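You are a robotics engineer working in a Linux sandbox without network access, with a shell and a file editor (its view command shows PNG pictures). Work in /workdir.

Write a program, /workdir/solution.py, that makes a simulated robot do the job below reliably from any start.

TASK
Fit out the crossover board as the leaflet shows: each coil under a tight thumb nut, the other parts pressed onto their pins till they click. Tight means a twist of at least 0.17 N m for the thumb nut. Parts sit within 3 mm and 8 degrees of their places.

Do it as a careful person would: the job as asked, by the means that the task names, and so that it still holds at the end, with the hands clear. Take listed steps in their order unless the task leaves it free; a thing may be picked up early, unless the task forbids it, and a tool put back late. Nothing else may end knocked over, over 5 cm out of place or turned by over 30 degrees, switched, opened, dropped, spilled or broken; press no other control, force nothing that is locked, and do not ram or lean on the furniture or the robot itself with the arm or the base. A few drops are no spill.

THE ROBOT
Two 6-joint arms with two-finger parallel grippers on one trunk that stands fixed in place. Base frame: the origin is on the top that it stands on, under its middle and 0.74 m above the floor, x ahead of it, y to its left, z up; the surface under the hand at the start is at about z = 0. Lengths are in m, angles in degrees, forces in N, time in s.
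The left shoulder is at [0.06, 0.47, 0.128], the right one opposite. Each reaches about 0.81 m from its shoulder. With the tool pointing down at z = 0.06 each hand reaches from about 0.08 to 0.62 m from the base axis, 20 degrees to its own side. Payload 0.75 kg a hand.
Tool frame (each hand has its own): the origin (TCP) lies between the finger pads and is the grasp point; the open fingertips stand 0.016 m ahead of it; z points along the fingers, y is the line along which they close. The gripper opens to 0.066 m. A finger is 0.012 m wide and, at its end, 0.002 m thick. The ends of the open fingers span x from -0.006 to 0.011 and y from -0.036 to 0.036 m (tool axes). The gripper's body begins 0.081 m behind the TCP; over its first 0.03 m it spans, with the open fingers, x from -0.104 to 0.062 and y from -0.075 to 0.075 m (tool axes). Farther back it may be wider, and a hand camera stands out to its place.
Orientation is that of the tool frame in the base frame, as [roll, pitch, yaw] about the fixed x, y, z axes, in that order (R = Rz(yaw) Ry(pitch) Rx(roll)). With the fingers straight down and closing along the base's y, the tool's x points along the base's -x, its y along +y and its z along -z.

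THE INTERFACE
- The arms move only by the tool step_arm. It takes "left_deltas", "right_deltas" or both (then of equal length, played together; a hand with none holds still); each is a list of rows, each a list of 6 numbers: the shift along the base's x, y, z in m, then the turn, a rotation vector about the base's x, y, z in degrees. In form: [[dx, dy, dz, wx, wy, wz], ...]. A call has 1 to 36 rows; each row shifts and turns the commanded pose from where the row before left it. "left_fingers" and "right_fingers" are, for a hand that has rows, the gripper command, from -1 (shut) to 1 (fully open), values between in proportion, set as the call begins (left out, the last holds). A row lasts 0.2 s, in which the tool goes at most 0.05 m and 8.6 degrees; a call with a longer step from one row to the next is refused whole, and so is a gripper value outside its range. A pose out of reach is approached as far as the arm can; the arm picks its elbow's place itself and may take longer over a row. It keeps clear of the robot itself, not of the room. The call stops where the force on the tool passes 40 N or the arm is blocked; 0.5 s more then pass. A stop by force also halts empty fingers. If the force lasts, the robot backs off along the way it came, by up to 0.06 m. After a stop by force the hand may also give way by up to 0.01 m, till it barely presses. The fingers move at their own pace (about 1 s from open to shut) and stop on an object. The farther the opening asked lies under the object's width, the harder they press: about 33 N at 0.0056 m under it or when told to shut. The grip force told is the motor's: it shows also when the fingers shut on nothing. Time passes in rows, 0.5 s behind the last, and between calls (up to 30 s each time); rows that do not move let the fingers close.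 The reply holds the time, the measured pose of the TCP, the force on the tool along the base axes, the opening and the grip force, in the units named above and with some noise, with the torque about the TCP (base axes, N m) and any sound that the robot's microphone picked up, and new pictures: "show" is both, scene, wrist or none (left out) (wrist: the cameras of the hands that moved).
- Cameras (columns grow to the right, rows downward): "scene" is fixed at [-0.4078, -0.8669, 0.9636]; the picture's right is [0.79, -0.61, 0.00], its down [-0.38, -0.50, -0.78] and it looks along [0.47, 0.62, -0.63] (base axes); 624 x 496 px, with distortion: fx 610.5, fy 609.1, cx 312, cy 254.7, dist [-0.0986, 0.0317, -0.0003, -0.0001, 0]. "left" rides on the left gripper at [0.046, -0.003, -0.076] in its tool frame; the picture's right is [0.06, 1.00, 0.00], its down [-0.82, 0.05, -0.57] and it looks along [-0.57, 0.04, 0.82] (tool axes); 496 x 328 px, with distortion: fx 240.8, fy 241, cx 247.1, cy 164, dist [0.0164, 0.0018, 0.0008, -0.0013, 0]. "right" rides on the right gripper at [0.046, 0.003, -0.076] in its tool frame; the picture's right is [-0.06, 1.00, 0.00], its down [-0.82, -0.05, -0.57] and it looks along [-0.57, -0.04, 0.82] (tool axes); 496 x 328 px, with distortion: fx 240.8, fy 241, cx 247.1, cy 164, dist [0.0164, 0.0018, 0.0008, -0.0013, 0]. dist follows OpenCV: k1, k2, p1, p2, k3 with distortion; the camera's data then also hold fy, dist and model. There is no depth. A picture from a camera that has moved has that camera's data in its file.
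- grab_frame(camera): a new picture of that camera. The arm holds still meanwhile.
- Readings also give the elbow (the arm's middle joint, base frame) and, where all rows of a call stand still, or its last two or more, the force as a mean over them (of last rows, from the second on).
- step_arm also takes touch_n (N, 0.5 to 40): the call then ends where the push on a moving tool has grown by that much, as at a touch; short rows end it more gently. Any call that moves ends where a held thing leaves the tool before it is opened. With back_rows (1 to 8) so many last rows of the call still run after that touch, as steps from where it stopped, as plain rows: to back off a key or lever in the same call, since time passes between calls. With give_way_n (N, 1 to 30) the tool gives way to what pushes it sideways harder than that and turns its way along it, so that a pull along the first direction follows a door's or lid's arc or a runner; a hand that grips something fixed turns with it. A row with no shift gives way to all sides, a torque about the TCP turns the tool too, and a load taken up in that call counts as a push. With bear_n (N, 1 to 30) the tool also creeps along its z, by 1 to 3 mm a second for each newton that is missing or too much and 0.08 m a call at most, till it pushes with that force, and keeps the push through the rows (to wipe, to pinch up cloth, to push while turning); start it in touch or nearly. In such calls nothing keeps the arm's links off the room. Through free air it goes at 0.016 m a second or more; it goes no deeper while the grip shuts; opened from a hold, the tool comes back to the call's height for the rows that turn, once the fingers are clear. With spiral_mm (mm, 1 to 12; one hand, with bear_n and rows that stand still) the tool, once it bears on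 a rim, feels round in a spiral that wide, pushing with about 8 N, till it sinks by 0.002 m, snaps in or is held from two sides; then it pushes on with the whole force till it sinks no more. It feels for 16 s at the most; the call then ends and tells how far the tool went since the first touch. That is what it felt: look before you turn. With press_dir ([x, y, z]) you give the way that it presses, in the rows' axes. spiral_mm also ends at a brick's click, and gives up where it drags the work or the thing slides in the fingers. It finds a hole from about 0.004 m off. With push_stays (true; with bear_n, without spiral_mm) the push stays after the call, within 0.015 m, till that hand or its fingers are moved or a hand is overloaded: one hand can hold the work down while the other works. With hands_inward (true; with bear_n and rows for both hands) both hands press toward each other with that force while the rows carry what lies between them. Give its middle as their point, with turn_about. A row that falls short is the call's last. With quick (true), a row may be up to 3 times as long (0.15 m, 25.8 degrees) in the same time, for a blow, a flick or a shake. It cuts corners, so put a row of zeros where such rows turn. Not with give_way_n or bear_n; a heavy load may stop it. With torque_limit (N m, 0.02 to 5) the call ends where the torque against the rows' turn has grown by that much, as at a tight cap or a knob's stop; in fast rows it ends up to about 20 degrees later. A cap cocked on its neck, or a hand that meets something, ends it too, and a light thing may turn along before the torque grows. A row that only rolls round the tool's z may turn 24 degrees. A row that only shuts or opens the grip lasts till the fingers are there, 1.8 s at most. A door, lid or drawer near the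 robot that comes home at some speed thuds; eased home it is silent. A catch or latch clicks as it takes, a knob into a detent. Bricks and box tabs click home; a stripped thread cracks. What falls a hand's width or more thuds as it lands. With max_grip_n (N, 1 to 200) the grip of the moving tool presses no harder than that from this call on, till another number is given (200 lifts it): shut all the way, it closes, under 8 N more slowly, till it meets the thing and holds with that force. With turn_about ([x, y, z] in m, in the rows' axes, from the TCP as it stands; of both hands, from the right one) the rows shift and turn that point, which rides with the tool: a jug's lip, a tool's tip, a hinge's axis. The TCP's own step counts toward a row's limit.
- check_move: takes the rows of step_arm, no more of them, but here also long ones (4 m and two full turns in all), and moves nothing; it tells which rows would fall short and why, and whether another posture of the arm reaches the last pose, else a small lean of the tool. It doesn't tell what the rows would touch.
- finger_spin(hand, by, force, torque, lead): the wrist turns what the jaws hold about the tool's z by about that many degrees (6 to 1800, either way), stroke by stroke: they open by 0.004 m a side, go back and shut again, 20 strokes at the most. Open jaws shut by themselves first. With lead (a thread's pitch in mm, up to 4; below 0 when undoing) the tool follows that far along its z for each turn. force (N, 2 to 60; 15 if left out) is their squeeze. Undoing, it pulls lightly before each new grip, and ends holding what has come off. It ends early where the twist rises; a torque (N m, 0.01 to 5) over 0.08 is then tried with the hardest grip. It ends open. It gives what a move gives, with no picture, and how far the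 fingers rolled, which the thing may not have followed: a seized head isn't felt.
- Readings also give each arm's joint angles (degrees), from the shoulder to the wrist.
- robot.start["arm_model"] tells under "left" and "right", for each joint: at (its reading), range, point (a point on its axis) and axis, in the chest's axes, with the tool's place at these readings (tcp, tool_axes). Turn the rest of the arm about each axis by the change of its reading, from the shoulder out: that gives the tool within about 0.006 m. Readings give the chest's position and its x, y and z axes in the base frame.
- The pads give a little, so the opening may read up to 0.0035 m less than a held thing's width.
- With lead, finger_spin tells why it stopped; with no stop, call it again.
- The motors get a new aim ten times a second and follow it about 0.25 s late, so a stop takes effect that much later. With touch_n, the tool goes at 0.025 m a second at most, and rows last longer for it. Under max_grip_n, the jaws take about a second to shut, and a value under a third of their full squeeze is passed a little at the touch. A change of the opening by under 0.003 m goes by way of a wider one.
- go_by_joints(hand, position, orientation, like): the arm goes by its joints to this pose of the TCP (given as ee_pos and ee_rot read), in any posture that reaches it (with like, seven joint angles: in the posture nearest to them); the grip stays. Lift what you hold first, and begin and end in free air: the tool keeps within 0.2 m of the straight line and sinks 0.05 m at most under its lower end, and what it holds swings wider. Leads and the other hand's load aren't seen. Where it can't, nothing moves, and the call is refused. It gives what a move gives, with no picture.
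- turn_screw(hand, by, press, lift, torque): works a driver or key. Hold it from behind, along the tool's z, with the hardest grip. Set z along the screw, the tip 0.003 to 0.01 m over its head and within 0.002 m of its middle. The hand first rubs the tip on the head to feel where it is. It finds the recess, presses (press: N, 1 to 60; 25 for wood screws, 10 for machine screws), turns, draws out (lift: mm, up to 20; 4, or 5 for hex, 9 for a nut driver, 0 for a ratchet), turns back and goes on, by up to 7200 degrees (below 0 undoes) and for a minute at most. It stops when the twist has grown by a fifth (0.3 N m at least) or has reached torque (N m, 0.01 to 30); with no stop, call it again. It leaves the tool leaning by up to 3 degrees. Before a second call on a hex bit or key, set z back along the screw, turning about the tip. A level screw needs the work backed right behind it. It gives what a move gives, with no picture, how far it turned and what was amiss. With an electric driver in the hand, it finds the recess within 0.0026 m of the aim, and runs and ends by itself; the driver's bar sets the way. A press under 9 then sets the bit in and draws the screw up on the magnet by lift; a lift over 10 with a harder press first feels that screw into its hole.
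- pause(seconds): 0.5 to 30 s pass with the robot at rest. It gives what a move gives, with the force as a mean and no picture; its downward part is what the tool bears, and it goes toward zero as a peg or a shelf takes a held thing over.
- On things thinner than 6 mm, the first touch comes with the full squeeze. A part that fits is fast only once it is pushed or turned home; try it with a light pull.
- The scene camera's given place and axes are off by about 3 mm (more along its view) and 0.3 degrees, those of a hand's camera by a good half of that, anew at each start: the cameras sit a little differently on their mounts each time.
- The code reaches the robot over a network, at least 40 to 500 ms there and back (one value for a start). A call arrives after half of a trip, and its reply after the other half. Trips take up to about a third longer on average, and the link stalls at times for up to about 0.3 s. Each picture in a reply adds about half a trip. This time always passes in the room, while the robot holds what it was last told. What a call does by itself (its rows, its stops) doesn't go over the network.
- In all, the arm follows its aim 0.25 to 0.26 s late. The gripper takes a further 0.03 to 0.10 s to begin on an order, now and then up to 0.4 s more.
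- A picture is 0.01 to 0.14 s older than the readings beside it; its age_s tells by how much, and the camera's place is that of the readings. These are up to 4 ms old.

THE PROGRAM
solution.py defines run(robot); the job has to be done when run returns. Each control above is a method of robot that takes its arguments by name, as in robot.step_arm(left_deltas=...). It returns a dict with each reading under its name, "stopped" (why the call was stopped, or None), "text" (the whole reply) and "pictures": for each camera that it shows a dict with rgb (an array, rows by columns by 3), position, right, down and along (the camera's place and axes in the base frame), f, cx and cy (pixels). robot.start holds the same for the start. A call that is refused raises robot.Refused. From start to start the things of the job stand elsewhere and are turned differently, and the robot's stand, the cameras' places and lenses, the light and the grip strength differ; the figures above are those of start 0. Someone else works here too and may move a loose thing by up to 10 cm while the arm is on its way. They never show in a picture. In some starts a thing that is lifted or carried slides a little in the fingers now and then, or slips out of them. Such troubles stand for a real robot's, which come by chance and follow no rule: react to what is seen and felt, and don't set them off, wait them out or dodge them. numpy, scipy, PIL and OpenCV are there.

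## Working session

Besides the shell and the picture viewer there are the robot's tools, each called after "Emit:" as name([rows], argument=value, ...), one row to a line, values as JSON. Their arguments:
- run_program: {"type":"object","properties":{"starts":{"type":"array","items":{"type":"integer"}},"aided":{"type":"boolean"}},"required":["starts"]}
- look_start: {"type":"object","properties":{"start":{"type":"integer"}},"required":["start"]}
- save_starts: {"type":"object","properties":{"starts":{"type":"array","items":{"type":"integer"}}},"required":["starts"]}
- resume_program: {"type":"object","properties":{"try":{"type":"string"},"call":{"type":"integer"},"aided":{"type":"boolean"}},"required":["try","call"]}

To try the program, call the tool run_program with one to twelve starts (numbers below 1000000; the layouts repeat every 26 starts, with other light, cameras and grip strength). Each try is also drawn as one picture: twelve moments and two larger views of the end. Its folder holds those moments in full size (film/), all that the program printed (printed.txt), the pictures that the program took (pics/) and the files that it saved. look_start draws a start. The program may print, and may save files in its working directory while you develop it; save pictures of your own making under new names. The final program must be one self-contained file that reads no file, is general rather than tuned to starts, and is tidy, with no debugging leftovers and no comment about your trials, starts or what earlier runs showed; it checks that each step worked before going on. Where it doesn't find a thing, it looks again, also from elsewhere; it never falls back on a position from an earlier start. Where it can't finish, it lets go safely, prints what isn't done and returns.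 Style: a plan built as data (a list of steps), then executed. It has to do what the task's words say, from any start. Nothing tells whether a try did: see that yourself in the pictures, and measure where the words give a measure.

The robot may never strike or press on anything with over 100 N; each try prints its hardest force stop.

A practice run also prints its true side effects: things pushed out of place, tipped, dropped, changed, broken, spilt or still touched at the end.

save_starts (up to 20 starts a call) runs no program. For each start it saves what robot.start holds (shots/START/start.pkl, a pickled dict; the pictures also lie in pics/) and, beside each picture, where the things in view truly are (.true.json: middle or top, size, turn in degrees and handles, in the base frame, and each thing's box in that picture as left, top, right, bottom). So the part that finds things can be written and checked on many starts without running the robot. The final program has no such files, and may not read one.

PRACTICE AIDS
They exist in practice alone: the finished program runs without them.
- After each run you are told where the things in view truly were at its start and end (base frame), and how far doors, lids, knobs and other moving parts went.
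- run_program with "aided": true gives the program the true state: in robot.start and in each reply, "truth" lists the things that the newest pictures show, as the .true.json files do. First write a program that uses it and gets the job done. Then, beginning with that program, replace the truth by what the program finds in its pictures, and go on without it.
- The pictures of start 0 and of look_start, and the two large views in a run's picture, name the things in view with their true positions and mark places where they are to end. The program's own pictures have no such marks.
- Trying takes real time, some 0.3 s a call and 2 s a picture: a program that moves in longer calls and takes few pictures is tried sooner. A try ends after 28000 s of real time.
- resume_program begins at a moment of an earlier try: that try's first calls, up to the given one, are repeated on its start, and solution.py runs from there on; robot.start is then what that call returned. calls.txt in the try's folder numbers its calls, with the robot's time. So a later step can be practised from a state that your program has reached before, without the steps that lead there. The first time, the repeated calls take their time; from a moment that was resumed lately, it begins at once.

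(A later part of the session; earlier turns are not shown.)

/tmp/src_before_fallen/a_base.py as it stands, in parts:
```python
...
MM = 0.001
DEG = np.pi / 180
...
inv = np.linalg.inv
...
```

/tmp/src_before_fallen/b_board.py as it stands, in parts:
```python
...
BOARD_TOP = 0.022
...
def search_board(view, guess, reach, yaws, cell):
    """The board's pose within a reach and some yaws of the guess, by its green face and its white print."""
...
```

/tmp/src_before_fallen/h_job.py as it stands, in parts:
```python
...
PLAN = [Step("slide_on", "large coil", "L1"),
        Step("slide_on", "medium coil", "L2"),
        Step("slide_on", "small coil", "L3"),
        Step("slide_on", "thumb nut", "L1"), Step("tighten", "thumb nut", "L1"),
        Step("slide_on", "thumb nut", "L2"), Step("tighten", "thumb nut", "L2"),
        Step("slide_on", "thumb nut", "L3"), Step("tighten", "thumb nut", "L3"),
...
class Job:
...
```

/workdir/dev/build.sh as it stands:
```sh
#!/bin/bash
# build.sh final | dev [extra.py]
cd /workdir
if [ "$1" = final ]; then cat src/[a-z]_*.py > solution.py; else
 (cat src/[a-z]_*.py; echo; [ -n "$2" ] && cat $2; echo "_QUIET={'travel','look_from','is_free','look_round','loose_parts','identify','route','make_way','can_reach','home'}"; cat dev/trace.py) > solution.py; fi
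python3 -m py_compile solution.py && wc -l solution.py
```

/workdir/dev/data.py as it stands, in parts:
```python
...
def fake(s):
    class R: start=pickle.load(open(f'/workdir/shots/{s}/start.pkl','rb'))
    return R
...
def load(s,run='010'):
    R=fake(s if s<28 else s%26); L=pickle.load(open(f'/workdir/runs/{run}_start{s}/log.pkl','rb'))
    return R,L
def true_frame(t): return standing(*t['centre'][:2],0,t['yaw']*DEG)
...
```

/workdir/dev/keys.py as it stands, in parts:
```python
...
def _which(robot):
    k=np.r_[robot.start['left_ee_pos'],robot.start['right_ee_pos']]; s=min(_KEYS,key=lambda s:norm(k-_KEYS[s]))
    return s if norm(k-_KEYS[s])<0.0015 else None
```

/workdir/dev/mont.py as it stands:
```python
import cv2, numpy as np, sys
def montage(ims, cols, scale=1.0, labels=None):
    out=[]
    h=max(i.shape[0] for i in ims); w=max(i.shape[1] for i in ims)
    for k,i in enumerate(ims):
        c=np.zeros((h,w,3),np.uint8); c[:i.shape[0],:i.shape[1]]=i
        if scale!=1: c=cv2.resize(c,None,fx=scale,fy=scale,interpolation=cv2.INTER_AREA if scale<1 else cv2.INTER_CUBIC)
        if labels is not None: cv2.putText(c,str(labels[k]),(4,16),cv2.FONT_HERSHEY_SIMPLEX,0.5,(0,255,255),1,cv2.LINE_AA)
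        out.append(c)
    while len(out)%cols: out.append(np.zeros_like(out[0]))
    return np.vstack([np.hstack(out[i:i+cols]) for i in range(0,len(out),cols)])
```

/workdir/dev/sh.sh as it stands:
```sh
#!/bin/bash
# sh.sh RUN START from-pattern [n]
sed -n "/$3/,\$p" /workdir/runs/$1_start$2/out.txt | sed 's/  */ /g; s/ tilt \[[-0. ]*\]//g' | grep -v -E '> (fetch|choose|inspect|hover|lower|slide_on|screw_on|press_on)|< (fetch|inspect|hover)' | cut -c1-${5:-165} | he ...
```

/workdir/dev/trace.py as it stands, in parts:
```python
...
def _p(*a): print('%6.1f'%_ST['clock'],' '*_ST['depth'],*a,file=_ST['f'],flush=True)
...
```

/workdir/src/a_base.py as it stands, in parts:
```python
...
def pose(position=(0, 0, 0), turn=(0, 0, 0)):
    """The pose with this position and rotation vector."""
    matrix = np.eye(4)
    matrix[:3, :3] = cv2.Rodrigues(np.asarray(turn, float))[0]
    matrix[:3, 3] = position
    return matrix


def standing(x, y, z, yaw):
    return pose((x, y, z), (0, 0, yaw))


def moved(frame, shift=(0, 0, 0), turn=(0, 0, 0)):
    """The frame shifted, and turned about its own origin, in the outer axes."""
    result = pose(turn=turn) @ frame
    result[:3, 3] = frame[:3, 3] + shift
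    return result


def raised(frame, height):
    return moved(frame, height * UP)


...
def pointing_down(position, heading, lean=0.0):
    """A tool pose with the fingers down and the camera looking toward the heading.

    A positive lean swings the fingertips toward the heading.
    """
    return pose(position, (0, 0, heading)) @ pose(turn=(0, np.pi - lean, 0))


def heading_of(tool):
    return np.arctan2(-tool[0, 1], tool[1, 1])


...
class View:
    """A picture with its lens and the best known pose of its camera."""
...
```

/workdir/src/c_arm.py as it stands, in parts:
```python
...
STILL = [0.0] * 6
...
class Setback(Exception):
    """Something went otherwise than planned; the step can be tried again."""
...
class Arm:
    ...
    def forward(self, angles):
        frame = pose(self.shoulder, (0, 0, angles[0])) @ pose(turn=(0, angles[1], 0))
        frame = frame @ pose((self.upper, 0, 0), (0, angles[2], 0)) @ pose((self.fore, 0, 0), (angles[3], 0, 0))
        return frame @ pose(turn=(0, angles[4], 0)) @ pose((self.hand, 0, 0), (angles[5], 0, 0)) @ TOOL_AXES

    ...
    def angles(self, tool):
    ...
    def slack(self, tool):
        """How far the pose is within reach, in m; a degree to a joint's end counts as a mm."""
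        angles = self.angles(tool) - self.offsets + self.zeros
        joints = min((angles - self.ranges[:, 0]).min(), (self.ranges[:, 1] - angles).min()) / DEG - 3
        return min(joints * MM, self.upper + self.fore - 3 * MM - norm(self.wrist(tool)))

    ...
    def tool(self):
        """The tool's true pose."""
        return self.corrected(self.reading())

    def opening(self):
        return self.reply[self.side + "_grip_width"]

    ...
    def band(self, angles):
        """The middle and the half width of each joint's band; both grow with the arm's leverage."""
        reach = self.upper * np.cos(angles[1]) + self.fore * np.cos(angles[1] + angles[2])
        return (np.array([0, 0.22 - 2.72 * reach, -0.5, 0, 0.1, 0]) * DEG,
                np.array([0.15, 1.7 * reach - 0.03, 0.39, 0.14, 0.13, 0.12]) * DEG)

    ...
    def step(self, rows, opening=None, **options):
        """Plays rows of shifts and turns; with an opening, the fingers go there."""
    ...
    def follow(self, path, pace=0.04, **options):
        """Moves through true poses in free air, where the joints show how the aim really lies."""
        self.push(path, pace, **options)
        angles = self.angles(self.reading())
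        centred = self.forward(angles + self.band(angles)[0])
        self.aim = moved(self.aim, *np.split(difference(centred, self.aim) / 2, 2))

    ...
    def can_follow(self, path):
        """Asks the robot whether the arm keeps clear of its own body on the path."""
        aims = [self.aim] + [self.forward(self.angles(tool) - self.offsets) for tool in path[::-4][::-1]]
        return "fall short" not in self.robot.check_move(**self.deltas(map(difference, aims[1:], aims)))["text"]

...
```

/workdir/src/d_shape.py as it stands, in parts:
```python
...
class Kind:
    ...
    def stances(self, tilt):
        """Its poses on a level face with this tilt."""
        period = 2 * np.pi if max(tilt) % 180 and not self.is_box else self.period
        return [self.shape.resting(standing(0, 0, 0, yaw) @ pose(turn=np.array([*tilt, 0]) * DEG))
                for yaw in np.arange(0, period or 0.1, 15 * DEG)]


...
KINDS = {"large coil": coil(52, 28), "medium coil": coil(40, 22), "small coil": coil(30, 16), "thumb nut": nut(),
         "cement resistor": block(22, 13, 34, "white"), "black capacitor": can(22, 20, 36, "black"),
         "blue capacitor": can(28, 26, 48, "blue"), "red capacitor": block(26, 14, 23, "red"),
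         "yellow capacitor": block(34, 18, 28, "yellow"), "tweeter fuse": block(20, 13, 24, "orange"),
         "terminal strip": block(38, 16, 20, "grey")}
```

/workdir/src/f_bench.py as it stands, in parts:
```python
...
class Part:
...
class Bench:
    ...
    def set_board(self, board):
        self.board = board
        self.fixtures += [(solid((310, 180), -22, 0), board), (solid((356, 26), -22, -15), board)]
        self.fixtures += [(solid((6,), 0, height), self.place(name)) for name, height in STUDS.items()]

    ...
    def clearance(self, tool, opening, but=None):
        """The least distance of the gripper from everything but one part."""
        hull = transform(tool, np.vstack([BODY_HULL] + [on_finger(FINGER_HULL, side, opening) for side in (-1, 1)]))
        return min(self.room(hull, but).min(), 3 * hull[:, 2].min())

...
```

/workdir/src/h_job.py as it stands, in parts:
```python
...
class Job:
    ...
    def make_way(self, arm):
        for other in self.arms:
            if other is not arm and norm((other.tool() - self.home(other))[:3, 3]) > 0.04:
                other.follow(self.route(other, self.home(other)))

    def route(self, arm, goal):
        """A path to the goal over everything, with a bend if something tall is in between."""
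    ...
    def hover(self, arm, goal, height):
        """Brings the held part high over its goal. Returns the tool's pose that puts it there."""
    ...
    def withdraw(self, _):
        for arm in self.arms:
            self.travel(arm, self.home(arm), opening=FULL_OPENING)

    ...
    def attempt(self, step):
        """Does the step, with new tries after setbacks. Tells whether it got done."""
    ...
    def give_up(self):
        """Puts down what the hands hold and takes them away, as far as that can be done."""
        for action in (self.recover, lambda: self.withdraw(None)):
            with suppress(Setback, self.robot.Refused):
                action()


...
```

```bash
cd /workdir; cat dev/keys.py > dev/x7.py; cat >> dev/x7.py <<'E'
_SUB={21:[2,3,5,6,7,8],22:[11,13,14,17],23:[4,9,10,15,18],20:[14,13,16,12],27:[3,4,7,8,9,10]}
_full=run
def run(robot):
    s=_which(robot)
    if s not in _SUB: return _full(robot)
    job=Job(robot); rng=np.random.default_rng(s); hover=job.hover; todo=[False]
    def drop(arm,goal,height):
        if not todo[0]: return hover(arm,goal,height)
        todo[0]=False
        path=job.route(arm,raised(goal@inv(arm.held),height+0.024)); k=int(rng.uniform(0.2,1.0)*len(path))+1
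        job.make_way(arm); arm.follow(path[:k]); t=arm.tool()
        lean=pointing_down(t[:3,3],heading_of(t),rng.choice([-35,45])*DEG)
        if arm.slack(lean)>0.005 and job.bench.clearance(lean,0.066,arm.load)>0.005 and arm.can_follow([lean]): arm.follow([lean])
        arm.follow([moved(arm.tool(),(0.001,0,0))],opening=min(arm.opening()+0.012,0.066)); arm.step([STILL],opening=0)
        _p('DROP',arm.load.name,arm.tool()[:3,3]*1000)
        raise Setback('dropped')
    job.hover=drop
    job.attempt(PLAN[0]); job.attempt(PLAN[1])
    for i in _SUB[s]:
        todo[0]=PLAN[i].action!='tighten'
        try:
            ok=job.attempt(PLAN[i]); _p('RESULT',PLAN[i],ok)
            if not ok: job.give_up()
        except Exception:
            _p(traceback.format_exc()); print(traceback.format_exc()[-300:]); job.give_up()
    job.withdraw(None)
E
dev/build.sh dev dev/x7.py; cd dev; cat > t_mock.py <<'E'
# smoke test: kinematic mock with true state instead of vision
from data import *
import json
s=int(sys.argv[1]); R0=fake(s); T={}
for cam in ('scene','left','right'):
    for t in json.load(open(f'/workdir/shots/{s}/pics/000_{cam}.true.json'))['things']: T[(t['name'],tuple(t['centre']))]=t
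class R:
    start=R0.start
    class Refused(Exception): pass
    def __init__(s): s.r=dict(R0.start); s.r.update(text='',stopped=None); s.n=0
    def check_move(s,**k): return dict(text='')
    def grab_frame(s,camera): return R0.start
    def step_arm(s,**k):
        for a in job.arms:
            rows=k.get(a.side+'_deltas')
            if rows is None: continue
            assert 1<=len(rows)<=36
            f=a.aim
            for r in rows: f=moved(f,r[:3],np.radians(r[3:]))
            an=a.angles(f); f=a.forward(an-a.band(an)[0])
            s.r=dict(s.r); s.r[a.side+'_ee_pos']=f[:3,3]; s.r[a.side+'_ee_rot']=Rotation.from_matrix(f[:3,:3]).as_euler('xyz',degrees=True)
            g=k.get(a.side+'_fingers')
            if g is not None: s.r[a.side+'_grip_width']=(g+1)/2*0.066 if g>-1 else s.r[a.side+'_grip_width']-0.0122
            s.r['text']='snap' if 'bear_n' in k else ''; s.r['stopped']='x' if 'torque_limit' in k else None; s.r[a.side+'_wrist_torque']=[0,0,0.4]
        s.n+=1; return s.r
job=Job(R()); b=job.bench
scene=View(R.start['pictures']['scene'])
b.set_board(search_board(scene,standing(0.3,0,BOARD_TOP,-90*DEG),0.2,np.arange(-30,31,3)*DEG,3*MM))
for t in T.values():
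    if t['name'] in KINDS: b.parts.append(Part(t['name'],true_frame(t)))
def find_at(shape,views,spot,stances,loose=False): return 0.9,pose(spot)@stances[0]
def fit_print(view,*a,**k): return view.camera,0,None
for st in PLAN[2:]:
    if st.name not in [p.name for p in b.parts]+['hands']: continue
    try: print(st,job.attempt(st),job.robot.n)
    except StopIteration: pass
E
OMP_NUM_THREADS=1 python3 t_mock.py 3 2>&1 | tail -30
```

```text
1682 solution.py
Still running in the background as job /tmp/bash_jobs.1000/a863753515fe (pid 6079).
```

```bash
kill -- -$(cat /tmp/bash_jobs.1000/a863753515fe/pid); cd /workdir/dev; sed -i 's/job.robot.n)$/job.robot.n,flush=True)/' t_mock.py; sed -i '1a import faulthandler; faulthandler.dump_traceback_later(60,exit=True)' t_mock.py; OMP_NUM_THREADS=1 timeout 100 python3 t_mock.py 3 2>&1 | tail -40
```

```text
To slide on the large coil at L1: it was not where it had been
To slide on the large coil at L1: it was not found
slide on the large coil at L1 False 57
Timeout (0:01:00)!
Thread 0x00007f520b915780 (most recent call first):
  File "/workdir/src/e_find.py", line 74 in support
  File "/workdir/src/e_find.py", line 123 in find_at
  File "/workdir/src/f_bench.py", line 97 in identify
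  File "/workdir/src/h_job.py", line 135 in identify
  File "/workdir/src/h_job.py", line 121 in survey
  File "/workdir/src/h_job.py", line 155 in loose_parts
  File "/workdir/src/h_job.py", line 185 in fetch
  File "/workdir/src/h_job.py", line 295 in slide_on
  File "/workdir/src/h_job.py", line 386 in attempt
  File "/workdir/dev/t_mock.py", line 36 in <module>
```

```bash
cd /workdir/dev; sed -i 's/^for st in PLAN\[2:\]:/import data; data.find_at=find_at; data.fit_print=fit_print\nfor st in PLAN[2:]:/' t_mock.py; OMP_NUM_THREADS=1 timeout 100 python3 t_mock.py 3 2>&1 | tail -40
```

```text
slide on the large coil at L1 True 13
slide on the medium coil at L2 True 25
slide on the small coil at L3 True 48
slide on the thumb nut at L1 True 61
tighten the thumb nut at L1 True 71
slide on the thumb nut at L2 True 83
tighten the thumb nut at L2 True 93
slide on the thumb nut at L3 True 117
tighten the thumb nut at L3 True 127
press on the cement resistor at R1 True 139
press on the cement resistor at R2 True 151
press on the black capacitor at C2 True 174
press on the blue capacitor at C1 True 198
press on the red capacitor at C4 True 211
press on the yellow capacitor at C3 True 223
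press on the tweeter fuse at F1 True 247
press on the terminal strip at IN True 260
press on the terminal strip at OUT True 273
withdraw the hands True 276
```

Emit:
run_program(starts=[1,3,4,7,15,16,19,20,21,22,23,27], aided=true)

```text
start 1: the program ran to its end; ended at 1390 s after 612 calls; force stops 0; side effects: none; picture: runs/021_start1/film.png
truly, at the start (base frame, m): large coil middle [0.453, 0.388, 0.014], turned -175.0 degrees; medium coil middle [0.343, 0.29, 0.011], turned -58.0 degrees; small coil middle [0.212, 0.214, 0.008], turned 153.0 degrees; thumb nut middle [0.387, 0.215, 0.007], turned -163.0 degrees; thumb nut middle [0.452, 0.02, 0.007], turned 47.0 degrees; thumb nut middle [0.474, 0.288, 0.007], turned 55.0 degrees; blue capacitor middle [0.306, -0.231, 0.024], turned -38.0 degrees; black capacitor middle [0.136, -0.145, 0.018], turned -92.0 degrees; yellow capacitor middle [0.382, -0.274, 0.014], turned -72.0 degrees; red capacitor middle [0.364, -0.321, 0.012], turned 165.0 degrees; tweeter fuse middle [0.462, -0.193, 0.012], turned -30.0 degrees; cement resistor middle [0.451, -0.246, 0.017], turned -18.0 degrees; cement resistor middle [0.319, -0.334, 0.017], turned 75.0 degrees; terminal strip middle [0.447, -0.085, 0.01], turned 96.0 degrees; terminal strip middle [0.385, -0.4, 0.01], turned 134.0 degrees; leaflet middle [0.59, -0.075, 0.133], turned -91.0 degrees
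truly, at the end (base frame, m): large coil middle [0.362, 0.108, 0.036], turned 158.0 degrees; medium coil middle [0.362, 0.032, 0.033], turned -91.0 degrees; small coil middle [0.363, -0.032, 0.03], turned 46.0 degrees; thumb nut middle [0.362, 0.032, 0.05], turned 145.0 degrees; thumb nut middle [0.362, -0.032, 0.044], turned -139.0 degrees; thumb nut middle [0.362, 0.108, 0.056], turned -7.0 degrees; blue capacitor middle [0.3, 0.115, 0.046], turned -90.0 degrees; black capacitor middle [0.3, 0.062, 0.04], turned -89.0 degrees; yellow capacitor middle [0.3, 0.005, 0.036], turned -90.0 degrees; red capacitor middle [0.3, -0.052, 0.034], turned 90.0 degrees; tweeter fuse middle [0.3, -0.11, 0.034], turned -91.0 degrees; cement resistor middle [0.362, -0.08, 0.039], turned -90.0 degrees; cement resistor middle [0.362, -0.124, 0.039], turned 90.0 degrees; terminal strip middle [0.254, -0.075, 0.032], turned 90.0 degrees; terminal strip middle [0.254, 0.075, 0.032], turned -90.0 degrees; screw block middle [0.24, 0.815, 0.009], turned -90.0 degrees
The board is fitted out.

start 3: the program ran to its end; ended at 1823 s after 731 calls; force stops 0; side effects: none; picture: runs/021_start3/film.png
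truly, at the start (base frame, m): large coil middle [0.148, 0.021, 0.014], turned 166.0 degrees; medium coil middle [0.402, 0.391, 0.011], turned -10.0 degrees; small coil middle [0.368, 0.28, 0.008], turned 170.0 degrees; thumb nut middle [0.437, 0.173, 0.007], turned 4.0 degrees; thumb nut middle [0.322, 0.477, 0.007], turned 70.0 degrees; thumb nut middle [0.165, 0.253, 0.007], turned -73.0 degrees; blue capacitor middle [0.403, -0.326, 0.024], turned 28.0 degrees; black capacitor middle [0.482, -0.125, 0.018], turned -162.0 degrees; yellow capacitor middle [0.059, -0.115, 0.014], turned -141.0 degrees; red capacitor middle [0.311, -0.273, 0.012], turned 27.0 degrees; tweeter fuse middle [0.449, 0.064, 0.012], turned 110.0 degrees; cement resistor middle [0.482, -0.323, 0.017], turned -81.0 degrees; cement resistor middle [0.407, -0.196, 0.017], turned -176.0 degrees; terminal strip middle [0.47, -0.06, 0.01], turned 9.0 degrees; terminal strip middle [0.366, -0.436, 0.01], turned -82.0 degrees; leaflet middle [0.625, -0.016, 0.133], turned -92.0 degrees
truly, at the end (base frame, m): large coil middle [0.362, 0.107, 0.036], turned -162.0 degrees; medium coil middle [0.362, 0.033, 0.033], turned -37.0 degrees; small coil middle [0.363, -0.031, 0.03], turned 139.0 degrees; thumb nut middle [0.362, -0.032, 0.044], turned -110.0 degrees; thumb nut middle [0.362, 0.032, 0.05], turned -47.0 degrees; thumb nut middle [0.362, 0.108, 0.056], turned -94.0 degrees; blue capacitor middle [0.3, 0.115, 0.046], turned 90.0 degrees; black capacitor middle [0.3, 0.062, 0.04], turned -88.0 degrees; yellow capacitor middle [0.3, 0.005, 0.036], turned -90.0 degrees; red capacitor middle [0.3, -0.052, 0.034], turned 90.0 degrees; tweeter fuse middle [0.3, -0.11, 0.034], turned 90.0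 degrees; cement resistor middle [0.362, -0.124, 0.039], turned -90.0 degrees; cement resistor middle [0.362, -0.08, 0.039], turned -90.0 degrees; terminal strip middle [0.254, -0.075, 0.032], turned 90.0 degrees; terminal strip middle [0.254, 0.075, 0.032], turned 90.0 degrees
To press on the cement resistor at R2: it did not click
The board is fitted out.

start 4: the program ran to its end; ended at 1392 s after 571 calls; force stops 0; side effects: none; picture: runs/021_start4/film.png
truly, at the start (base frame, m): large coil middle [0.338, 0.281, 0.014], turned 144.0 degrees; medium coil middle [0.125, 0.148, 0.011], turned 143.0 degrees; small coil middle [0.123, 0.022, 0.008], turned 174.0 degrees; thumb nut middle [0.531, 0.378, 0.007], turned 92.0 degrees; thumb nut middle [0.437, 0.182, 0.007], turned 84.0 degrees; thumb nut middle [0.407, 0.064, 0.007], turned 171.0 degrees; blue capacitor middle [0.11, -0.337, 0.024], turned -160.0 degrees; yellow capacitor middle [0.444, -0.056, 0.014], turned 144.0 degrees; red capacitor middle [0.337, -0.448, 0.012], turned -10.0 degrees; tweeter fuse middle [0.128, -0.046, 0.012], turned 47.0 degrees; cement resistor middle [0.227, -0.253, 0.017], turned -55.0 degrees; cement resistor middle [0.544, -0.375, 0.017], turned -63.0 degrees; terminal strip middle [0.072, -0.227, 0.01], turned -9.0 degrees; terminal strip middle [0.3, -0.246, 0.01], turned 29.0 degrees; leaflet middle [0.579, -0.035, 0.133], turned -90.0 degrees
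truly, at the end (base frame, m): large coil middle [0.312, 0.108, 0.036], turned 115.0 degrees; medium coil middle [0.312, 0.031, 0.033], turned 173.0 degrees; small coil middle [0.312, -0.031, 0.03], turned 140.0 degrees; thumb nut middle [0.312, 0.108, 0.056], turned 30.0 degrees; thumb nut middle [0.312, 0.032, 0.05], turned 32.0 degrees; thumb nut middle [0.312, -0.032, 0.044], turned 64.0 degrees; blue capacitor middle [0.25, 0.115, 0.046], turned -90.0 degrees; black capacitor middle [0.25, 0.062, 0.04], turned 89.0 degrees; yellow capacitor middle [0.25, 0.005, 0.036], turned -90.0 degrees; red capacitor middle [0.25, -0.052, 0.034], turned 90.0 degrees; tweeter fuse middle [0.25, -0.11, 0.034], turned 89.0 degrees; cement resistor middle [0.312, -0.124, 0.039], turned -90.0 degrees; cement resistor middle [0.312, -0.08, 0.039], turned 90.0 degrees; terminal strip middle [0.204, -0.075, 0.032], turned -90.0 degrees; terminal strip middle [0.204, 0.075, 0.032], turned 90.0 degrees; screw block middle [0.19, 0.815, 0.009], turned -90.0 degrees
To slide on the thumb nut at L3: it was not where it had been
The board is fitted out.

start 7: the program ran to its end; ended at 1597 s after 693 calls; force stops 0; side effects: none; picture: runs/021_start7/film.png
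truly, at the start (base frame, m): large coil middle [0.132, -0.058, 0.014], turned 51.0 degrees; medium coil middle [0.135, 0.301, 0.011], turned -145.0 degrees; small coil middle [0.28, 0.358, 0.008], turned -59.0 degrees; thumb nut middle [0.333, 0.213, 0.007], turned 178.0 degrees; thumb nut middle [0.478, 0.241, 0.007], turned -133.0 degrees; thumb nut middle [0.198, 0.454, 0.007], turned -94.0 degrees; blue capacitor middle [0.477, -0.134, 0.024], turned -144.0 degrees; black capacitor middle [0.184, -0.204, 0.018], turned 111.0 degrees; yellow capacitor middle [0.322, -0.249, 0.014], turned 65.0 degrees; red capacitor middle [0.47, 0.025, 0.012], turned 115.0 degrees; tweeter fuse middle [0.333, -0.301, 0.012], turned 27.0 degrees; cement resistor middle [0.235, -0.186, 0.017], turned 154.0 degrees; cement resistor middle [0.484, -0.299, 0.017], turned 123.0 degrees; terminal strip middle [0.151, -0.141, 0.01], turned -101.0 degrees; terminal strip middle [0.072, -0.206, 0.01], turned -37.0 degrees; leaflet middle [0.62, -0.077, 0.133], turned -87.0 degrees
truly, at the end (base frame, m): large coil middle [0.361, 0.108, 0.036], turned 87.0 degrees; medium coil middle [0.361, 0.033, 0.033], turned -168.0 degrees; small coil middle [0.363, -0.031, 0.03], turned -82.0 degrees; thumb nut middle [0.362, 0.108, 0.056], turned 136.0 degrees; thumb nut middle [0.362, 0.032, 0.05], turned 117.0 degrees; thumb nut middle [0.362, -0.032, 0.044], turned -114.0 degrees; blue capacitor middle [0.3, 0.115, 0.046], turned -90.0 degrees; black capacitor middle [0.3, 0.062, 0.04], turned -89.0 degrees; yellow capacitor middle [0.3, 0.005, 0.036], turned 90.0 degrees; red capacitor middle [0.3, -0.052, 0.034], turned 90.0 degrees; tweeter fuse middle [0.3, -0.11, 0.034], turned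 90.0 degrees; cement resistor middle [0.362, -0.124, 0.039], turned -90.0 degrees; cement resistor middle [0.362, -0.08, 0.039], turned -91.0 degrees; terminal strip middle [0.254, 0.075, 0.032], turned -90.0 degrees; terminal strip middle [0.254, -0.075, 0.032], turned -90.0 degrees; screw block middle [0.24, 0.815, 0.009], turned -90.0 degrees
To slide on the medium coil at L2: it was not where it had been
To slide on the small coil at L3: stopped in row 8 (right hand): the held thing left the tool; the commanded pose is now the measured one
The board is fitted out.

start 15: the program ran to its end; ended at 1387 s after 597 calls; force stops 0; side effects: none; picture: runs/021_start15/film.png
truly, at the start (base frame, m): large coil middle [0.114, 0.264, 0.014], turned 68.0 degrees; medium coil middle [0.225, 0.274, 0.011], turned 151.0 degrees; small coil middle [0.256, 0.409, 0.008], turned 97.0 degrees; thumb nut middle [0.318, 0.27, 0.007], turned -102.0 degrees; thumb nut middle [0.388, 0.046, 0.007], turned -33.0 degrees; blue capacitor middle [0.173, -0.225, 0.024], turned 79.0 degrees; black capacitor middle [0.194, -0.177, 0.018], turned -44.0 degrees; yellow capacitor middle [0.399, -0.198, 0.014], turned 170.0 degrees; red capacitor middle [0.245, -0.193, 0.012], turned -156.0 degrees; cement resistor middle [0.325, -0.168, 0.017], turned 26.0 degrees; cement resistor middle [0.298, -0.207, 0.017], turned 14.0 degrees; terminal strip middle [0.417, -0.075, 0.01], turned -66.0 degrees; terminal strip middle [0.515, -0.195, 0.01], turned -165.0 degrees; leaflet middle [0.561, 0.108, 0.133], turned -92.0 degrees
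truly, at the end (base frame, m): large coil middle [0.312, 0.157, 0.036], turned 99.0 degrees; medium coil middle [0.312, 0.082, 0.033], turned 118.0 degrees; small coil middle [0.312, 0.017, 0.03], turned 69.0 degrees; thumb nut middle [0.312, 0.158, 0.056], turned -156.0 degrees; thumb nut middle [0.312, 0.082, 0.05], turned -93.0 degrees; thumb nut middle [0.312, 0.018, 0.044], turned 26.0 degrees; blue capacitor middle [0.25, 0.165, 0.046], turned 90.0 degrees; black capacitor middle [0.25, 0.112, 0.04], turned 90.0 degrees; yellow capacitor middle [0.25, 0.055, 0.036], turned -90.0 degrees; red capacitor middle [0.25, -0.002, 0.034], turned -90.0 degrees; tweeter fuse middle [0.25, -0.06, 0.034], turned 90.0 degrees; cement resistor middle [0.312, -0.03, 0.039], turned 91.0 degrees; cement resistor middle [0.312, -0.074, 0.039], turned 89.0 degrees; terminal strip middle [0.204, 0.125, 0.032], turned -90.0 degrees; terminal strip middle [0.204, -0.025, 0.032], turned -90.0 degrees; leaflet middle [0.561, 0.108, 0.133], turned -92.0 degrees
The board is fitted out.

start 16: the program ran to its end; ended at 1322 s after 599 calls; force stops 0; side effects: none; picture: runs/021_start16/film.png
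truly, at the start (base frame, m): large coil middle [0.106, 0.283, 0.014], turned 145.0 degrees; medium coil middle [0.488, 0.134, 0.011], turned -24.0 degrees; small coil middle [0.322, 0.402, 0.008], turned 91.0 degrees; thumb nut middle [0.338, 0.501, 0.007], turned -38.0 degrees; thumb nut middle [0.36, 0.308, 0.007], turned -108.0 degrees; thumb nut middle [0.542, 0.266, 0.007], turned 33.0 degrees; blue capacitor middle [0.321, -0.397, 0.024], turned -81.0 degrees; black capacitor middle [0.464, -0.218, 0.018], turned -50.0 degrees; yellow capacitor middle [0.303, -0.237, 0.014], turned -96.0 degrees; red capacitor middle [0.437, -0.355, 0.012], turned -33.0 degrees; tweeter fuse middle [0.494, -0.261, 0.012], turned -149.0 degrees; cement resistor middle [0.216, -0.322, 0.017], turned 36.0 degrees; cement resistor middle [0.502, -0.141, 0.017], turned 64.0 degrees; terminal strip middle [0.48, 0.022, 0.01], turned -177.0 degrees; terminal strip middle [0.18, 0.002, 0.01], turned -172.0 degrees; leaflet middle [0.63, -0.03, 0.133], turned -91.0 degrees
truly, at the end (base frame, m): large coil middle [0.362, 0.108, 0.036], turned 180.0 degrees; medium coil middle [0.363, 0.032, 0.033], turned -63.0 degrees; small coil middle [0.362, -0.032, 0.03], turned 65.0 degrees; thumb nut middle [0.362, 0.108, 0.056], turned -103.0 degrees; thumb nut middle [0.362, 0.032, 0.05], turned 179.0 degrees; thumb nut middle [0.362, -0.032, 0.044], turned -34.0 degrees; blue capacitor middle [0.3, 0.115, 0.046], turned -90.0 degrees; black capacitor middle [0.3, 0.062, 0.04], turned -90.0 degrees; yellow capacitor middle [0.3, 0.005, 0.036], turned -90.0 degrees; red capacitor middle [0.3, -0.052, 0.034], turned 90.0 degrees; tweeter fuse middle [0.3, -0.11, 0.034], turned -90.0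 degrees; cement resistor middle [0.362, -0.08, 0.039], turned 90.0 degrees; cement resistor middle [0.362, -0.124, 0.039], turned 90.0 degrees; terminal strip middle [0.254, -0.075, 0.032], turned -90.0 degrees; terminal strip middle [0.254, 0.075, 0.032], turned 90.0 degrees; screw block middle [0.24, 0.815, 0.009], turned -90.0 degrees
The board is fitted out.

start 19: the program ran to its end; ended at 892 s after 372 calls; force stops 0; side effects: none; picture: runs/021_start19/film.png
truly, at the start (base frame, m): large coil middle [0.085, 0.261, 0.014], turned 170.0 degrees; medium coil middle [0.359, 0.352, 0.011], turned 61.0 degrees; small coil middle [0.416, 0.279, 0.008], turned 152.0 degrees; thumb nut middle [0.156, 0.163, 0.007], turned 39.0 degrees; thumb nut middle [0.225, 0.401, 0.007], turned -73.0 degrees; thumb nut middle [0.275, 0.47, 0.007], turned 110.0 degrees; blue capacitor middle [0.238, -0.202, 0.024], turned -163.0 degrees; black capacitor middle [0.243, -0.293, 0.018], turned -79.0 degrees; yellow capacitor middle [0.417, -0.129, 0.014], turned -144.0 degrees; red capacitor middle [0.12, -0.051, 0.012], turned -91.0 degrees; tweeter fuse middle [0.365, -0.226, 0.012], turned -178.0 degrees; cement resistor middle [-0.006, -0.074, 0.017], turned 2.0 degrees; cement resistor middle [0.07, -0.312, 0.017], turned 87.0 degrees; terminal strip middle [0.303, -0.171, 0.01], turned 27.0 degrees; terminal strip middle [0.167, -0.367, 0.01], turned 99.0 degrees; leaflet middle [0.568, -0.008, 0.133], turned -91.0 degrees
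truly, at the end (base frame, m): large coil middle [0.312, 0.157, 0.036], turned -159.0 degrees; medium coil middle [0.311, 0.082, 0.033], turned 33.0 degrees; small coil middle [0.313, 0.018, 0.03], turned 116.0 degrees; thumb nut middle [0.312, 0.082, 0.05], turned -13.0 degrees; thumb nut middle [0.312, 0.018, 0.044], turned -174.0 degrees; thumb nut middle [0.312, 0.158, 0.056], turned 2.0 degrees; blue capacitor middle [0.238, -0.202, 0.024], turned -163.0 degrees; black capacitor middle [0.243, -0.293, 0.018], turned -79.0 degrees; yellow capacitor middle [0.417, -0.129, 0.014], turned -144.0 degrees; red capacitor middle [0.12, -0.051, 0.012], turned -91.0 degrees; tweeter fuse middle [0.365, -0.226, 0.012], turned -178.0 degrees; cement resistor middle [-0.006, -0.074, 0.017], turned 2.0 degrees; cement resistor middle [0.312, -0.03, 0.039], turned 90.0 degrees; terminal strip middle [0.303, -0.171, 0.01], turned 27.0 degrees
To press on the cement resistor at R2: there is no room to grip it
To press on the cement resistor at R2: there is no room to grip it
To press on the cement resistor at R2: there is no room to grip it
To press on the cement resistor at R2: there is no room to grip it
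To press on the cement resistor at R2: there is no room to grip it
To press on the cement resistor at R2: there is no room to grip it
To press on the cement resistor at R2: there is no room to grip it
To press on the cement resistor at R2: there is no room to grip it
Not done: press on the cement resistor at R2; press on the black capacitor at C2; press on the blue capacitor at C1; press on the red capacitor at C4; press on the yellow capacitor at C3; press on the tweeter fuse at F1; press on the terminal strip at IN; press on the terminal strip at OUT; withdraw the hands

start 20: the program ran to its end; ended at 1212 s after 478 calls; force stops 0; side effects: none; picture: runs/021_start20/film.png
truly, at the start (base frame, m): large coil middle [0.507, 0.382, 0.014], turned -132.0 degrees; medium coil middle [0.408, 0.278, 0.011], turned 79.0 degrees; small coil middle [0.144, 0.123, 0.008], turned -108.0 degrees; thumb nut middle [0.29, 0.287, 0.007], turned -47.0 degrees; thumb nut middle [0.382, 0.472, 0.007], turned -77.0 degrees; thumb nut middle [0.166, 0.194, 0.007], turned 137.0 degrees; black capacitor middle [0.183, -0.006, 0.018], turned -172.0 degrees; yellow capacitor middle [0.483, -0.024, 0.014], turned -79.0 degrees; red capacitor middle [0.454, -0.135, 0.012], turned 166.0 degrees; tweeter fuse middle [0.325, -0.321, 0.012], turned 127.0 degrees; cement resistor middle [0.268, -0.274, 0.017], turned 60.0 degrees; cement resistor middle [0.372, -0.371, 0.017], turned -81.0 degrees; terminal strip middle [0.435, -0.28, 0.01], turned 6.0 degrees; terminal strip middle [0.504, -0.148, 0.01], turned 108.0 degrees; leaflet middle [0.63, 0.04, 0.133], turned -90.0 degrees
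truly, at the end (base frame, m): large coil middle [0.507, 0.382, 0.014], turned -132.0 degrees; medium coil middle [0.408, 0.278, 0.011], turned 79.0 degrees; small coil middle [0.144, 0.123, 0.008], turned -108.0 degrees; thumb nut middle [0.29, 0.287, 0.007], turned -47.0 degrees; thumb nut middle [0.382, 0.472, 0.007], turned -77.0 degrees; thumb nut middle [0.166, 0.194, 0.007], turned 137.0 degrees; blue capacitor middle [0.3, 0.165, 0.046], turned -91.0 degrees; black capacitor middle [0.3, 0.112, 0.04], turned 89.0 degrees; yellow capacitor middle [0.3, 0.055, 0.036], turned -90.0 degrees; red capacitor middle [0.454, -0.135, 0.012], turned 166.0 degrees; tweeter fuse middle [0.325, -0.321, 0.012], turned 127.0 degrees; cement resistor middle [0.362, -0.074, 0.039], turned 90.0 degrees; cement resistor middle [0.372, -0.371, 0.017], turned -81.0 degrees; terminal strip middle [0.435, -0.28, 0.01], turned 6.0 degrees; terminal strip middle [0.504, -0.148, 0.01], turned 108.0 degrees
To press on the blue capacitor at C1: dropped
To press on the black capacitor at C2: dropped
To press on the black capacitor at C2: the fingers did not get hold of it
To press on the yellow capacitor at C3: dropped
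To press on the cement resistor at R2: dropped

start 21: the program ran to its end; ended at 1282 s after 568 calls; force stops 0; side effects: none; picture: runs/021_start21/film.png
truly, at the start (base frame, m): large coil middle [0.253, 0.283, 0.014], turned 38.0 degrees; medium coil middle [0.467, 0.407, 0.011], turned 68.0 degrees; small coil middle [0.417, 0.195, 0.008], turned -158.0 degrees; thumb nut middle [0.441, 0.332, 0.007], turned 165.0 degrees; thumb nut middle [0.398, 0.268, 0.007], turned 115.0 degrees; thumb nut middle [0.348, 0.407, 0.007], turned -24.0 degrees; blue capacitor middle [0.532, -0.353, 0.024], turned -100.0 degrees; black capacitor middle [0.516, -0.253, 0.018], turned -4.0 degrees; yellow capacitor middle [0.272, -0.495, 0.014], turned 102.0 degrees; red capacitor middle [0.338, -0.215, 0.012], turned -66.0 degrees; tweeter fuse middle [0.153, 0.017, 0.012], turned -143.0 degrees; cement resistor middle [0.444, -0.055, 0.017], turned -169.0 degrees; cement resistor middle [0.244, -0.193, 0.017], turned 13.0 degrees; terminal strip middle [0.421, -0.319, 0.01], turned -125.0 degrees; terminal strip middle [0.226, -0.302, 0.01], turned -41.0 degrees; leaflet middle [0.606, 0.032, 0.133], turned -92.0 degrees
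truly, at the end (base frame, m): large coil middle [0.363, 0.108, 0.036], turned 24.0 degrees; medium coil middle [0.481, 0.088, 0.011], turned 137.0 degrees; small coil middle [0.417, 0.195, 0.008], turned -158.0 degrees; thumb nut middle [0.362, 0.032, 0.051], turned -153.0 degrees; thumb nut middle [0.329, 0.005, 0.035], turned 17.0 degrees; thumb nut middle [0.362, 0.108, 0.056], turned -68.0 degrees; blue capacitor middle [0.532, -0.353, 0.024], turned -100.0 degrees; black capacitor middle [0.516, -0.253, 0.018], turned -4.0 degrees; yellow capacitor middle [0.272, -0.495, 0.014], turned 102.0 degrees; red capacitor middle [0.338, -0.215, 0.012], turned -66.0 degrees; tweeter fuse middle [0.153, 0.017, 0.012], turned -143.0 degrees; cement resistor middle [0.444, -0.055, 0.017], turned -169.0 degrees; cement resistor middle [0.244, -0.193, 0.017], turned 13.0 degrees; terminal strip middle [0.421, -0.319, 0.01], turned -125.0 degrees; terminal strip middle [0.226, -0.302, 0.01], turned -41.0 degrees
To slide on the large coil at L1: dropped
To slide on the medium coil at L2: dropped
To slide on the medium coil at L2: it was not found
To slide on the thumb nut at L1: dropped
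To slide on the thumb nut at L1: it was not where it had been
To slide on the thumb nut at L2: dropped

start 22: the program ran to its end; ended at 1112 s after 451 calls; force stops 0; side effects: none; picture: runs/021_start22/film.png
truly, at the start (base frame, m): large coil middle [0.499, 0.529, 0.014], turned 158.0 degrees; medium coil middle [0.211, 0.48, 0.011], turned -82.0 degrees; small coil middle [0.496, 0.287, 0.008], turned -36.0 degrees; thumb nut middle [0.326, 0.312, 0.007], turned 45.0 degrees; thumb nut middle [0.435, 0.458, 0.007], turned -67.0 degrees; blue capacitor middle [0.321, -0.208, 0.024], turned 138.0 degrees; black capacitor middle [0.387, -0.275, 0.018], turned 42.0 degrees; yellow capacitor middle [0.234, -0.346, 0.014], turned -21.0 degrees; red capacitor middle [0.544, -0.299, 0.012], turned 70.0 degrees; cement resistor middle [0.456, -0.162, 0.017], turned 40.0 degrees; cement resistor middle [0.142, -0.088, 0.017], turned -131.0 degrees; terminal strip middle [0.169, 0.108, 0.01], turned 62.0 degrees; terminal strip middle [0.457, -0.323, 0.01], turned 158.0 degrees; leaflet middle [0.608, 0.032, 0.133], turned -86.0 degrees
truly, at the end (base frame, m): large coil middle [0.499, 0.529, 0.014], turned 158.0 degrees; medium coil middle [0.211, 0.48, 0.011], turned -82.0 degrees; small coil middle [0.496, 0.287, 0.008], turned -36.0 degrees; thumb nut middle [0.326, 0.312, 0.007], turned 45.0 degrees; thumb nut middle [0.435, 0.458, 0.007], turned -67.0 degrees; blue capacitor middle [0.3, 0.165, 0.046], turned -91.0 degrees; black capacitor middle [0.3, 0.112, 0.04], turned 90.0 degrees; yellow capacitor middle [0.234, -0.346, 0.014], turned -21.0 degrees; red capacitor middle [0.544, -0.299, 0.012], turned 70.0 degrees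; tweeter fuse middle [0.3, -0.06, 0.034], turned -90.0 degrees; cement resistor middle [0.362, -0.03, 0.039], turned 90.0 degrees; cement resistor middle [0.142, -0.088, 0.017], turned -131.0 degrees; terminal strip middle [0.169, 0.108, 0.01], turned 62.0 degrees; terminal strip middle [0.457, -0.323, 0.01], turned 158.0 degrees
To press on the cement resistor at R1: dropped
To press on the black capacitor at C2: dropped
To press on the blue capacitor at C1: dropped
To press on the tweeter fuse at F1: it was not where it had been
To press on the tweeter fuse at F1: dropped

start 23: the program ran to its end; ended at 2105 s after 967 calls; force stops 0; side effects: none; picture: runs/021_start23/film.png
truly, at the start (base frame, m): large coil middle [0.18, 0.342, 0.014], turned -101.0 degrees; medium coil middle [0.138, 0.135, 0.011], turned 157.0 degrees; small coil middle [0.263, 0.239, 0.008], turned 56.0 degrees; thumb nut middle [0.183, -0.083, 0.007], turned 59.0 degrees; thumb nut middle [0.305, 0.334, 0.007], turned 101.0 degrees; thumb nut middle [0.456, 0.212, 0.007], turned -174.0 degrees; blue capacitor middle [0.109, -0.181, 0.024], turned -91.0 degrees; black capacitor middle [0.457, -0.011, 0.018], turned -53.0 degrees; yellow capacitor middle [0.404, -0.241, 0.014], turned 57.0 degrees; red capacitor middle [0.451, -0.363, 0.012], turned 166.0 degrees; tweeter fuse middle [0.292, -0.202, 0.012], turned 107.0 degrees; cement resistor middle [0.201, -0.148, 0.017], turned -87.0 degrees; cement resistor middle [0.205, -0.405, 0.017], turned -142.0 degrees; terminal strip middle [0.354, -0.312, 0.01], turned -124.0 degrees; terminal strip middle [0.199, -0.279, 0.01], turned 1.0 degrees; cross screwdriver middle [0.41, 0.815, 0.015], turned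 0.0 degrees
truly, at the end (base frame, m): large coil middle [0.18, 0.342, 0.014], turned -101.0 degrees; medium coil middle [0.138, 0.135, 0.011], turned 157.0 degrees; small coil middle [0.362, -0.032, 0.03], turned 12.0 degrees; thumb nut middle [0.362, -0.032, 0.044], turned -167.0 degrees; thumb nut middle [0.305, 0.334, 0.007], turned 101.0 degrees; thumb nut middle [0.456, 0.212, 0.007], turned -174.0 degrees; blue capacitor middle [0.109, -0.181, 0.024], turned -91.0 degrees; black capacitor middle [0.457, -0.011, 0.018], turned -53.0 degrees; yellow capacitor middle [0.404, -0.241, 0.014], turned 57.0 degrees; red capacitor middle [0.258, -0.001, 0.034], turned 60.0 degrees; tweeter fuse middle [0.292, -0.202, 0.012], turned 107.0 degrees; cement resistor middle [0.201, -0.148, 0.017], turned -87.0 degrees; cement resistor middle [0.205, -0.405, 0.017], turned -142.0 degrees; terminal strip middle [0.254, 0.075, 0.032], turned -90.0 degrees; terminal strip middle [0.199, -0.279, 0.01], turned 1.0 degrees
To slide on the small coil at L3: dropped
To slide on the thumb nut at L3: dropped
To press on the red capacitor at C4: dropped
To press on the red capacitor at C4: it did not click
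To press on the red capacitor at C4: it did not click
To press on the red capacitor at C4: it did not click
To press on the red capacitor at C4: it did not click
To press on the red capacitor at C4: it did not click
To press on the red capacitor at C4: it did not click
To press on the red capacitor at C4: it did not click
To press on the terminal strip at IN: dropped

start 27: the program ran to its end; ended at 1364 s after 587 calls; force stops 0; side effects: xo small on the floor; picture: runs/021_start27/film.png
truly, at the start (base frame, m): large coil middle [0.453, 0.388, 0.014], turned -175.0 degrees; medium coil middle [0.343, 0.29, 0.011], turned -58.0 degrees; thumb nut middle [0.387, 0.215, 0.007], turned -163.0 degrees; thumb nut middle [0.452, 0.02, 0.007], turned 47.0 degrees; thumb nut middle [0.474, 0.288, 0.007], turned 55.0 degrees; blue capacitor middle [0.306, -0.231, 0.024], turned -38.0 degrees; black capacitor middle [0.136, -0.145, 0.018], turned -92.0 degrees; yellow capacitor middle [0.382, -0.274, 0.014], turned -72.0 degrees; red capacitor middle [0.364, -0.321, 0.012], turned 165.0 degrees; tweeter fuse middle [0.462, -0.193, 0.012], turned -30.0 degrees; cement resistor middle [0.451, -0.246, 0.017], turned -18.0 degrees; cement resistor middle [0.319, -0.334, 0.017], turned 75.0 degrees; terminal strip middle [0.447, -0.085, 0.01], turned 96.0 degrees; terminal strip middle [0.385, -0.4, 0.01], turned 134.0 degrees; leaflet middle [0.59, -0.075, 0.133], turned -91.0 degrees
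truly, at the end (base frame, m): large coil middle [0.453, 0.388, 0.014], turned -175.0 degrees; medium coil middle [0.362, 0.032, 0.033], turned -72.0 degrees; thumb nut middle [0.362, -0.032, 0.044], turned 54.0 degrees; thumb nut middle [0.452, 0.02, 0.007], turned 47.0 degrees; thumb nut middle [0.362, 0.032, 0.05], turned -115.0 degrees; blue capacitor middle [0.306, -0.231, 0.024], turned -38.0 degrees; black capacitor middle [0.136, -0.145, 0.018], turned -92.0 degrees; yellow capacitor middle [0.382, -0.274, 0.014], turned -72.0 degrees; red capacitor middle [0.364, -0.321, 0.012], turned 165.0 degrees; tweeter fuse middle [0.462, -0.193, 0.012], turned -30.0 degrees; cement resistor middle [0.451, -0.246, 0.017], turned -18.0 degrees; cement resistor middle [0.319, -0.334, 0.017], turned 75.0 degrees; terminal strip middle [0.447, -0.085, 0.01], turned 96.0 degrees; terminal strip middle [0.385, -0.4, 0.01], turned 134.0 degrees; leaflet middle [0.59, -0.075, 0.133], turned -91.0 degrees
To slide on the medium coil at L2: dropped
To slide on the small coil at L3: dropped
To slide on the small coil at L3: it was not found
To slide on the thumb nut at L2: dropped
To slide on the thumb nut at L3: stopped in row 8 (left hand): the held thing left the tool; the commanded pose is now the measured one
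```

```bash
cd /workdir; grep -n "found\|cpu " runs/021_start19/out.txt | grep -v "move " | cut -c1-150 | head -30; dev/sh.sh 021 19 "attempt press on the cement resistor at R2" 30
```

```text
79: 128.9     found medium coil@[358.2 350.4   0.1] yaw -1.3 tilt [0. 0.]
80: 128.9     found small coil@[416.5 277.8   0.8] yaw 1.1 tilt [0. 0.]
81: 128.9     found large coil@[ 84.9 259.7   0.2] yaw -2.6 tilt [-0.  0.]
82: 128.9     found yellow capacitor@[ 420.1 -128.2   -0. ] yaw 36.2 tilt [-0.  0.]
83: 128.9     found cement resistor@[  74.5 -312.9    0.2] yaw 87.1 tilt [-0.  0.]
84: 128.9     found red capacitor@[122.3 -51.2  -0.1] yaw 90.2 tilt [-0. -0.]
85: 128.9     found blue capacitor@[ 240.8 -202.3   -0.1] yaw 17.5 tilt [-0. -0.]
86: 128.9     found tweeter fuse@[ 368.5 -224.8   -0.1] yaw 2.9 tilt [-0.  0.]
87: 128.9     found thumb nut@[223.8 398.    0.2] yaw -8.4 tilt [0. 0.]
88: 128.9     found terminal strip@[ 306.4 -169.8   -0.1] yaw 27.9 tilt [ 0. -0.]
89: 128.9     found black capacitor@[ 246.4 -292.4    0.3] yaw 14.7 tilt [-0. -0.]
90: 128.9     found terminal strip@[ 171.4 -366.4    0. ] yaw 99.6 tilt [-0.  0.]
91: 128.9     found thumb nut@[157.  163.3   0.1] yaw -6.7 tilt [-0.  0.]
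92: 128.9     found thumb nut@[273.9 466.1   0.1] yaw -6.0 tilt [0. 0.]
93: 128.9     found cement resistor@[ -2.7 -75.6   0. ] yaw 2.7 tilt [-0.  0.]
645: 891.9  cpu 78.716999594
 849.0 > attempt press on the cement resistor at R2
 849.0 ! fetch there is no room to grip it
 849.0 ! press_on there is no room to grip it
 849.0 > recover
 851.4 347. l 6 [282.2 397.4 178.8] t [-0.1 -0.9] h0.9 F 0.5 0.8 -1.7 Tz 0.01 w34.3 0.0 
 853.2 348. r 6 [316.3 -26.7 127.3] t [0.2 0.2] h90.1 F 5.4 10.1 2.3 Tz -0.01 w65.8 0.0 
 853.2 ! fetch there is no room to grip it
 853.2 ! press_on there is no room to grip it
 853.2 > recover
 855.2 349. l 6 [282.2 397. 189.7] t [-0.1 -1.1] h1.1 F 4.3 -1.2 -0.6 Tz 0.03 w34.3 0.0 
 857.0 350. r 6 [316.2 -26.7 137.3] t [0.1 0. ] h90.1 F 5.0 9.8 0.7 Tz -0.02 w65.8 0.0 
 857.0 ! fetch there is no room to grip it
 857.0 ! press_on there is no room to grip it
 857.0 > recover
 859.2 351. l 6 [281.4 396.2 199.7] t [-0.1 -1.1] h1.4 F 1.4 -1.6 -0.2 Tz -0.01 w34.3 0.1 
 861.0 352. r 6 [316.7 -26.2 147.2] t [0.2 0.1] h90.0 F 5.5 11.1 2.3 Tz 0.01 w65.8 0.1 
 861.0 ! fetch there is no room to grip it
 861.0 ! press_on there is no room to grip it
 861.0 > recover
 863.1 353. l 6 [281.7 395.8 210.7] t [-0. -1.4] h1.3 F 1.8 -1.6 -0.9 Tz 0.01 w34.3 0.2 
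 864.9 354. r 6 [316.6 -26. 158.6] t [0.2 0.2] h90.1 F -0.6 -1.5 -1.2 Tz 0.0 w65.8 0.1 
 864.9 ! fetch there is no room to grip it
 864.9 ! press_on there is no room to grip it
 864.9 > recover
 867.0 355. l 6 [281.6 396.9 220.8] t [ 0. -1.5] h1.5 F 0.5 -0.7 -1.7 Tz -0.02 w34.3 0.1 
 868.8 356. r 6 [316.5 -26.1 169.1] t [0.3 0.2] h90.1 F 5.3 9.7 4.1 Tz -0.01 w65.8 0.1 
 868.8 ! fetch there is no room to grip it
 868.8 ! press_on there is no room to grip it
 868.8 > recover
 870.9 357. l 6 [281.4 397.6 230.5] t [-0.1 -1.4] h1.4 F 1.6 -0.5 -1.1 Tz -0.01 w34.3 0.1 
```

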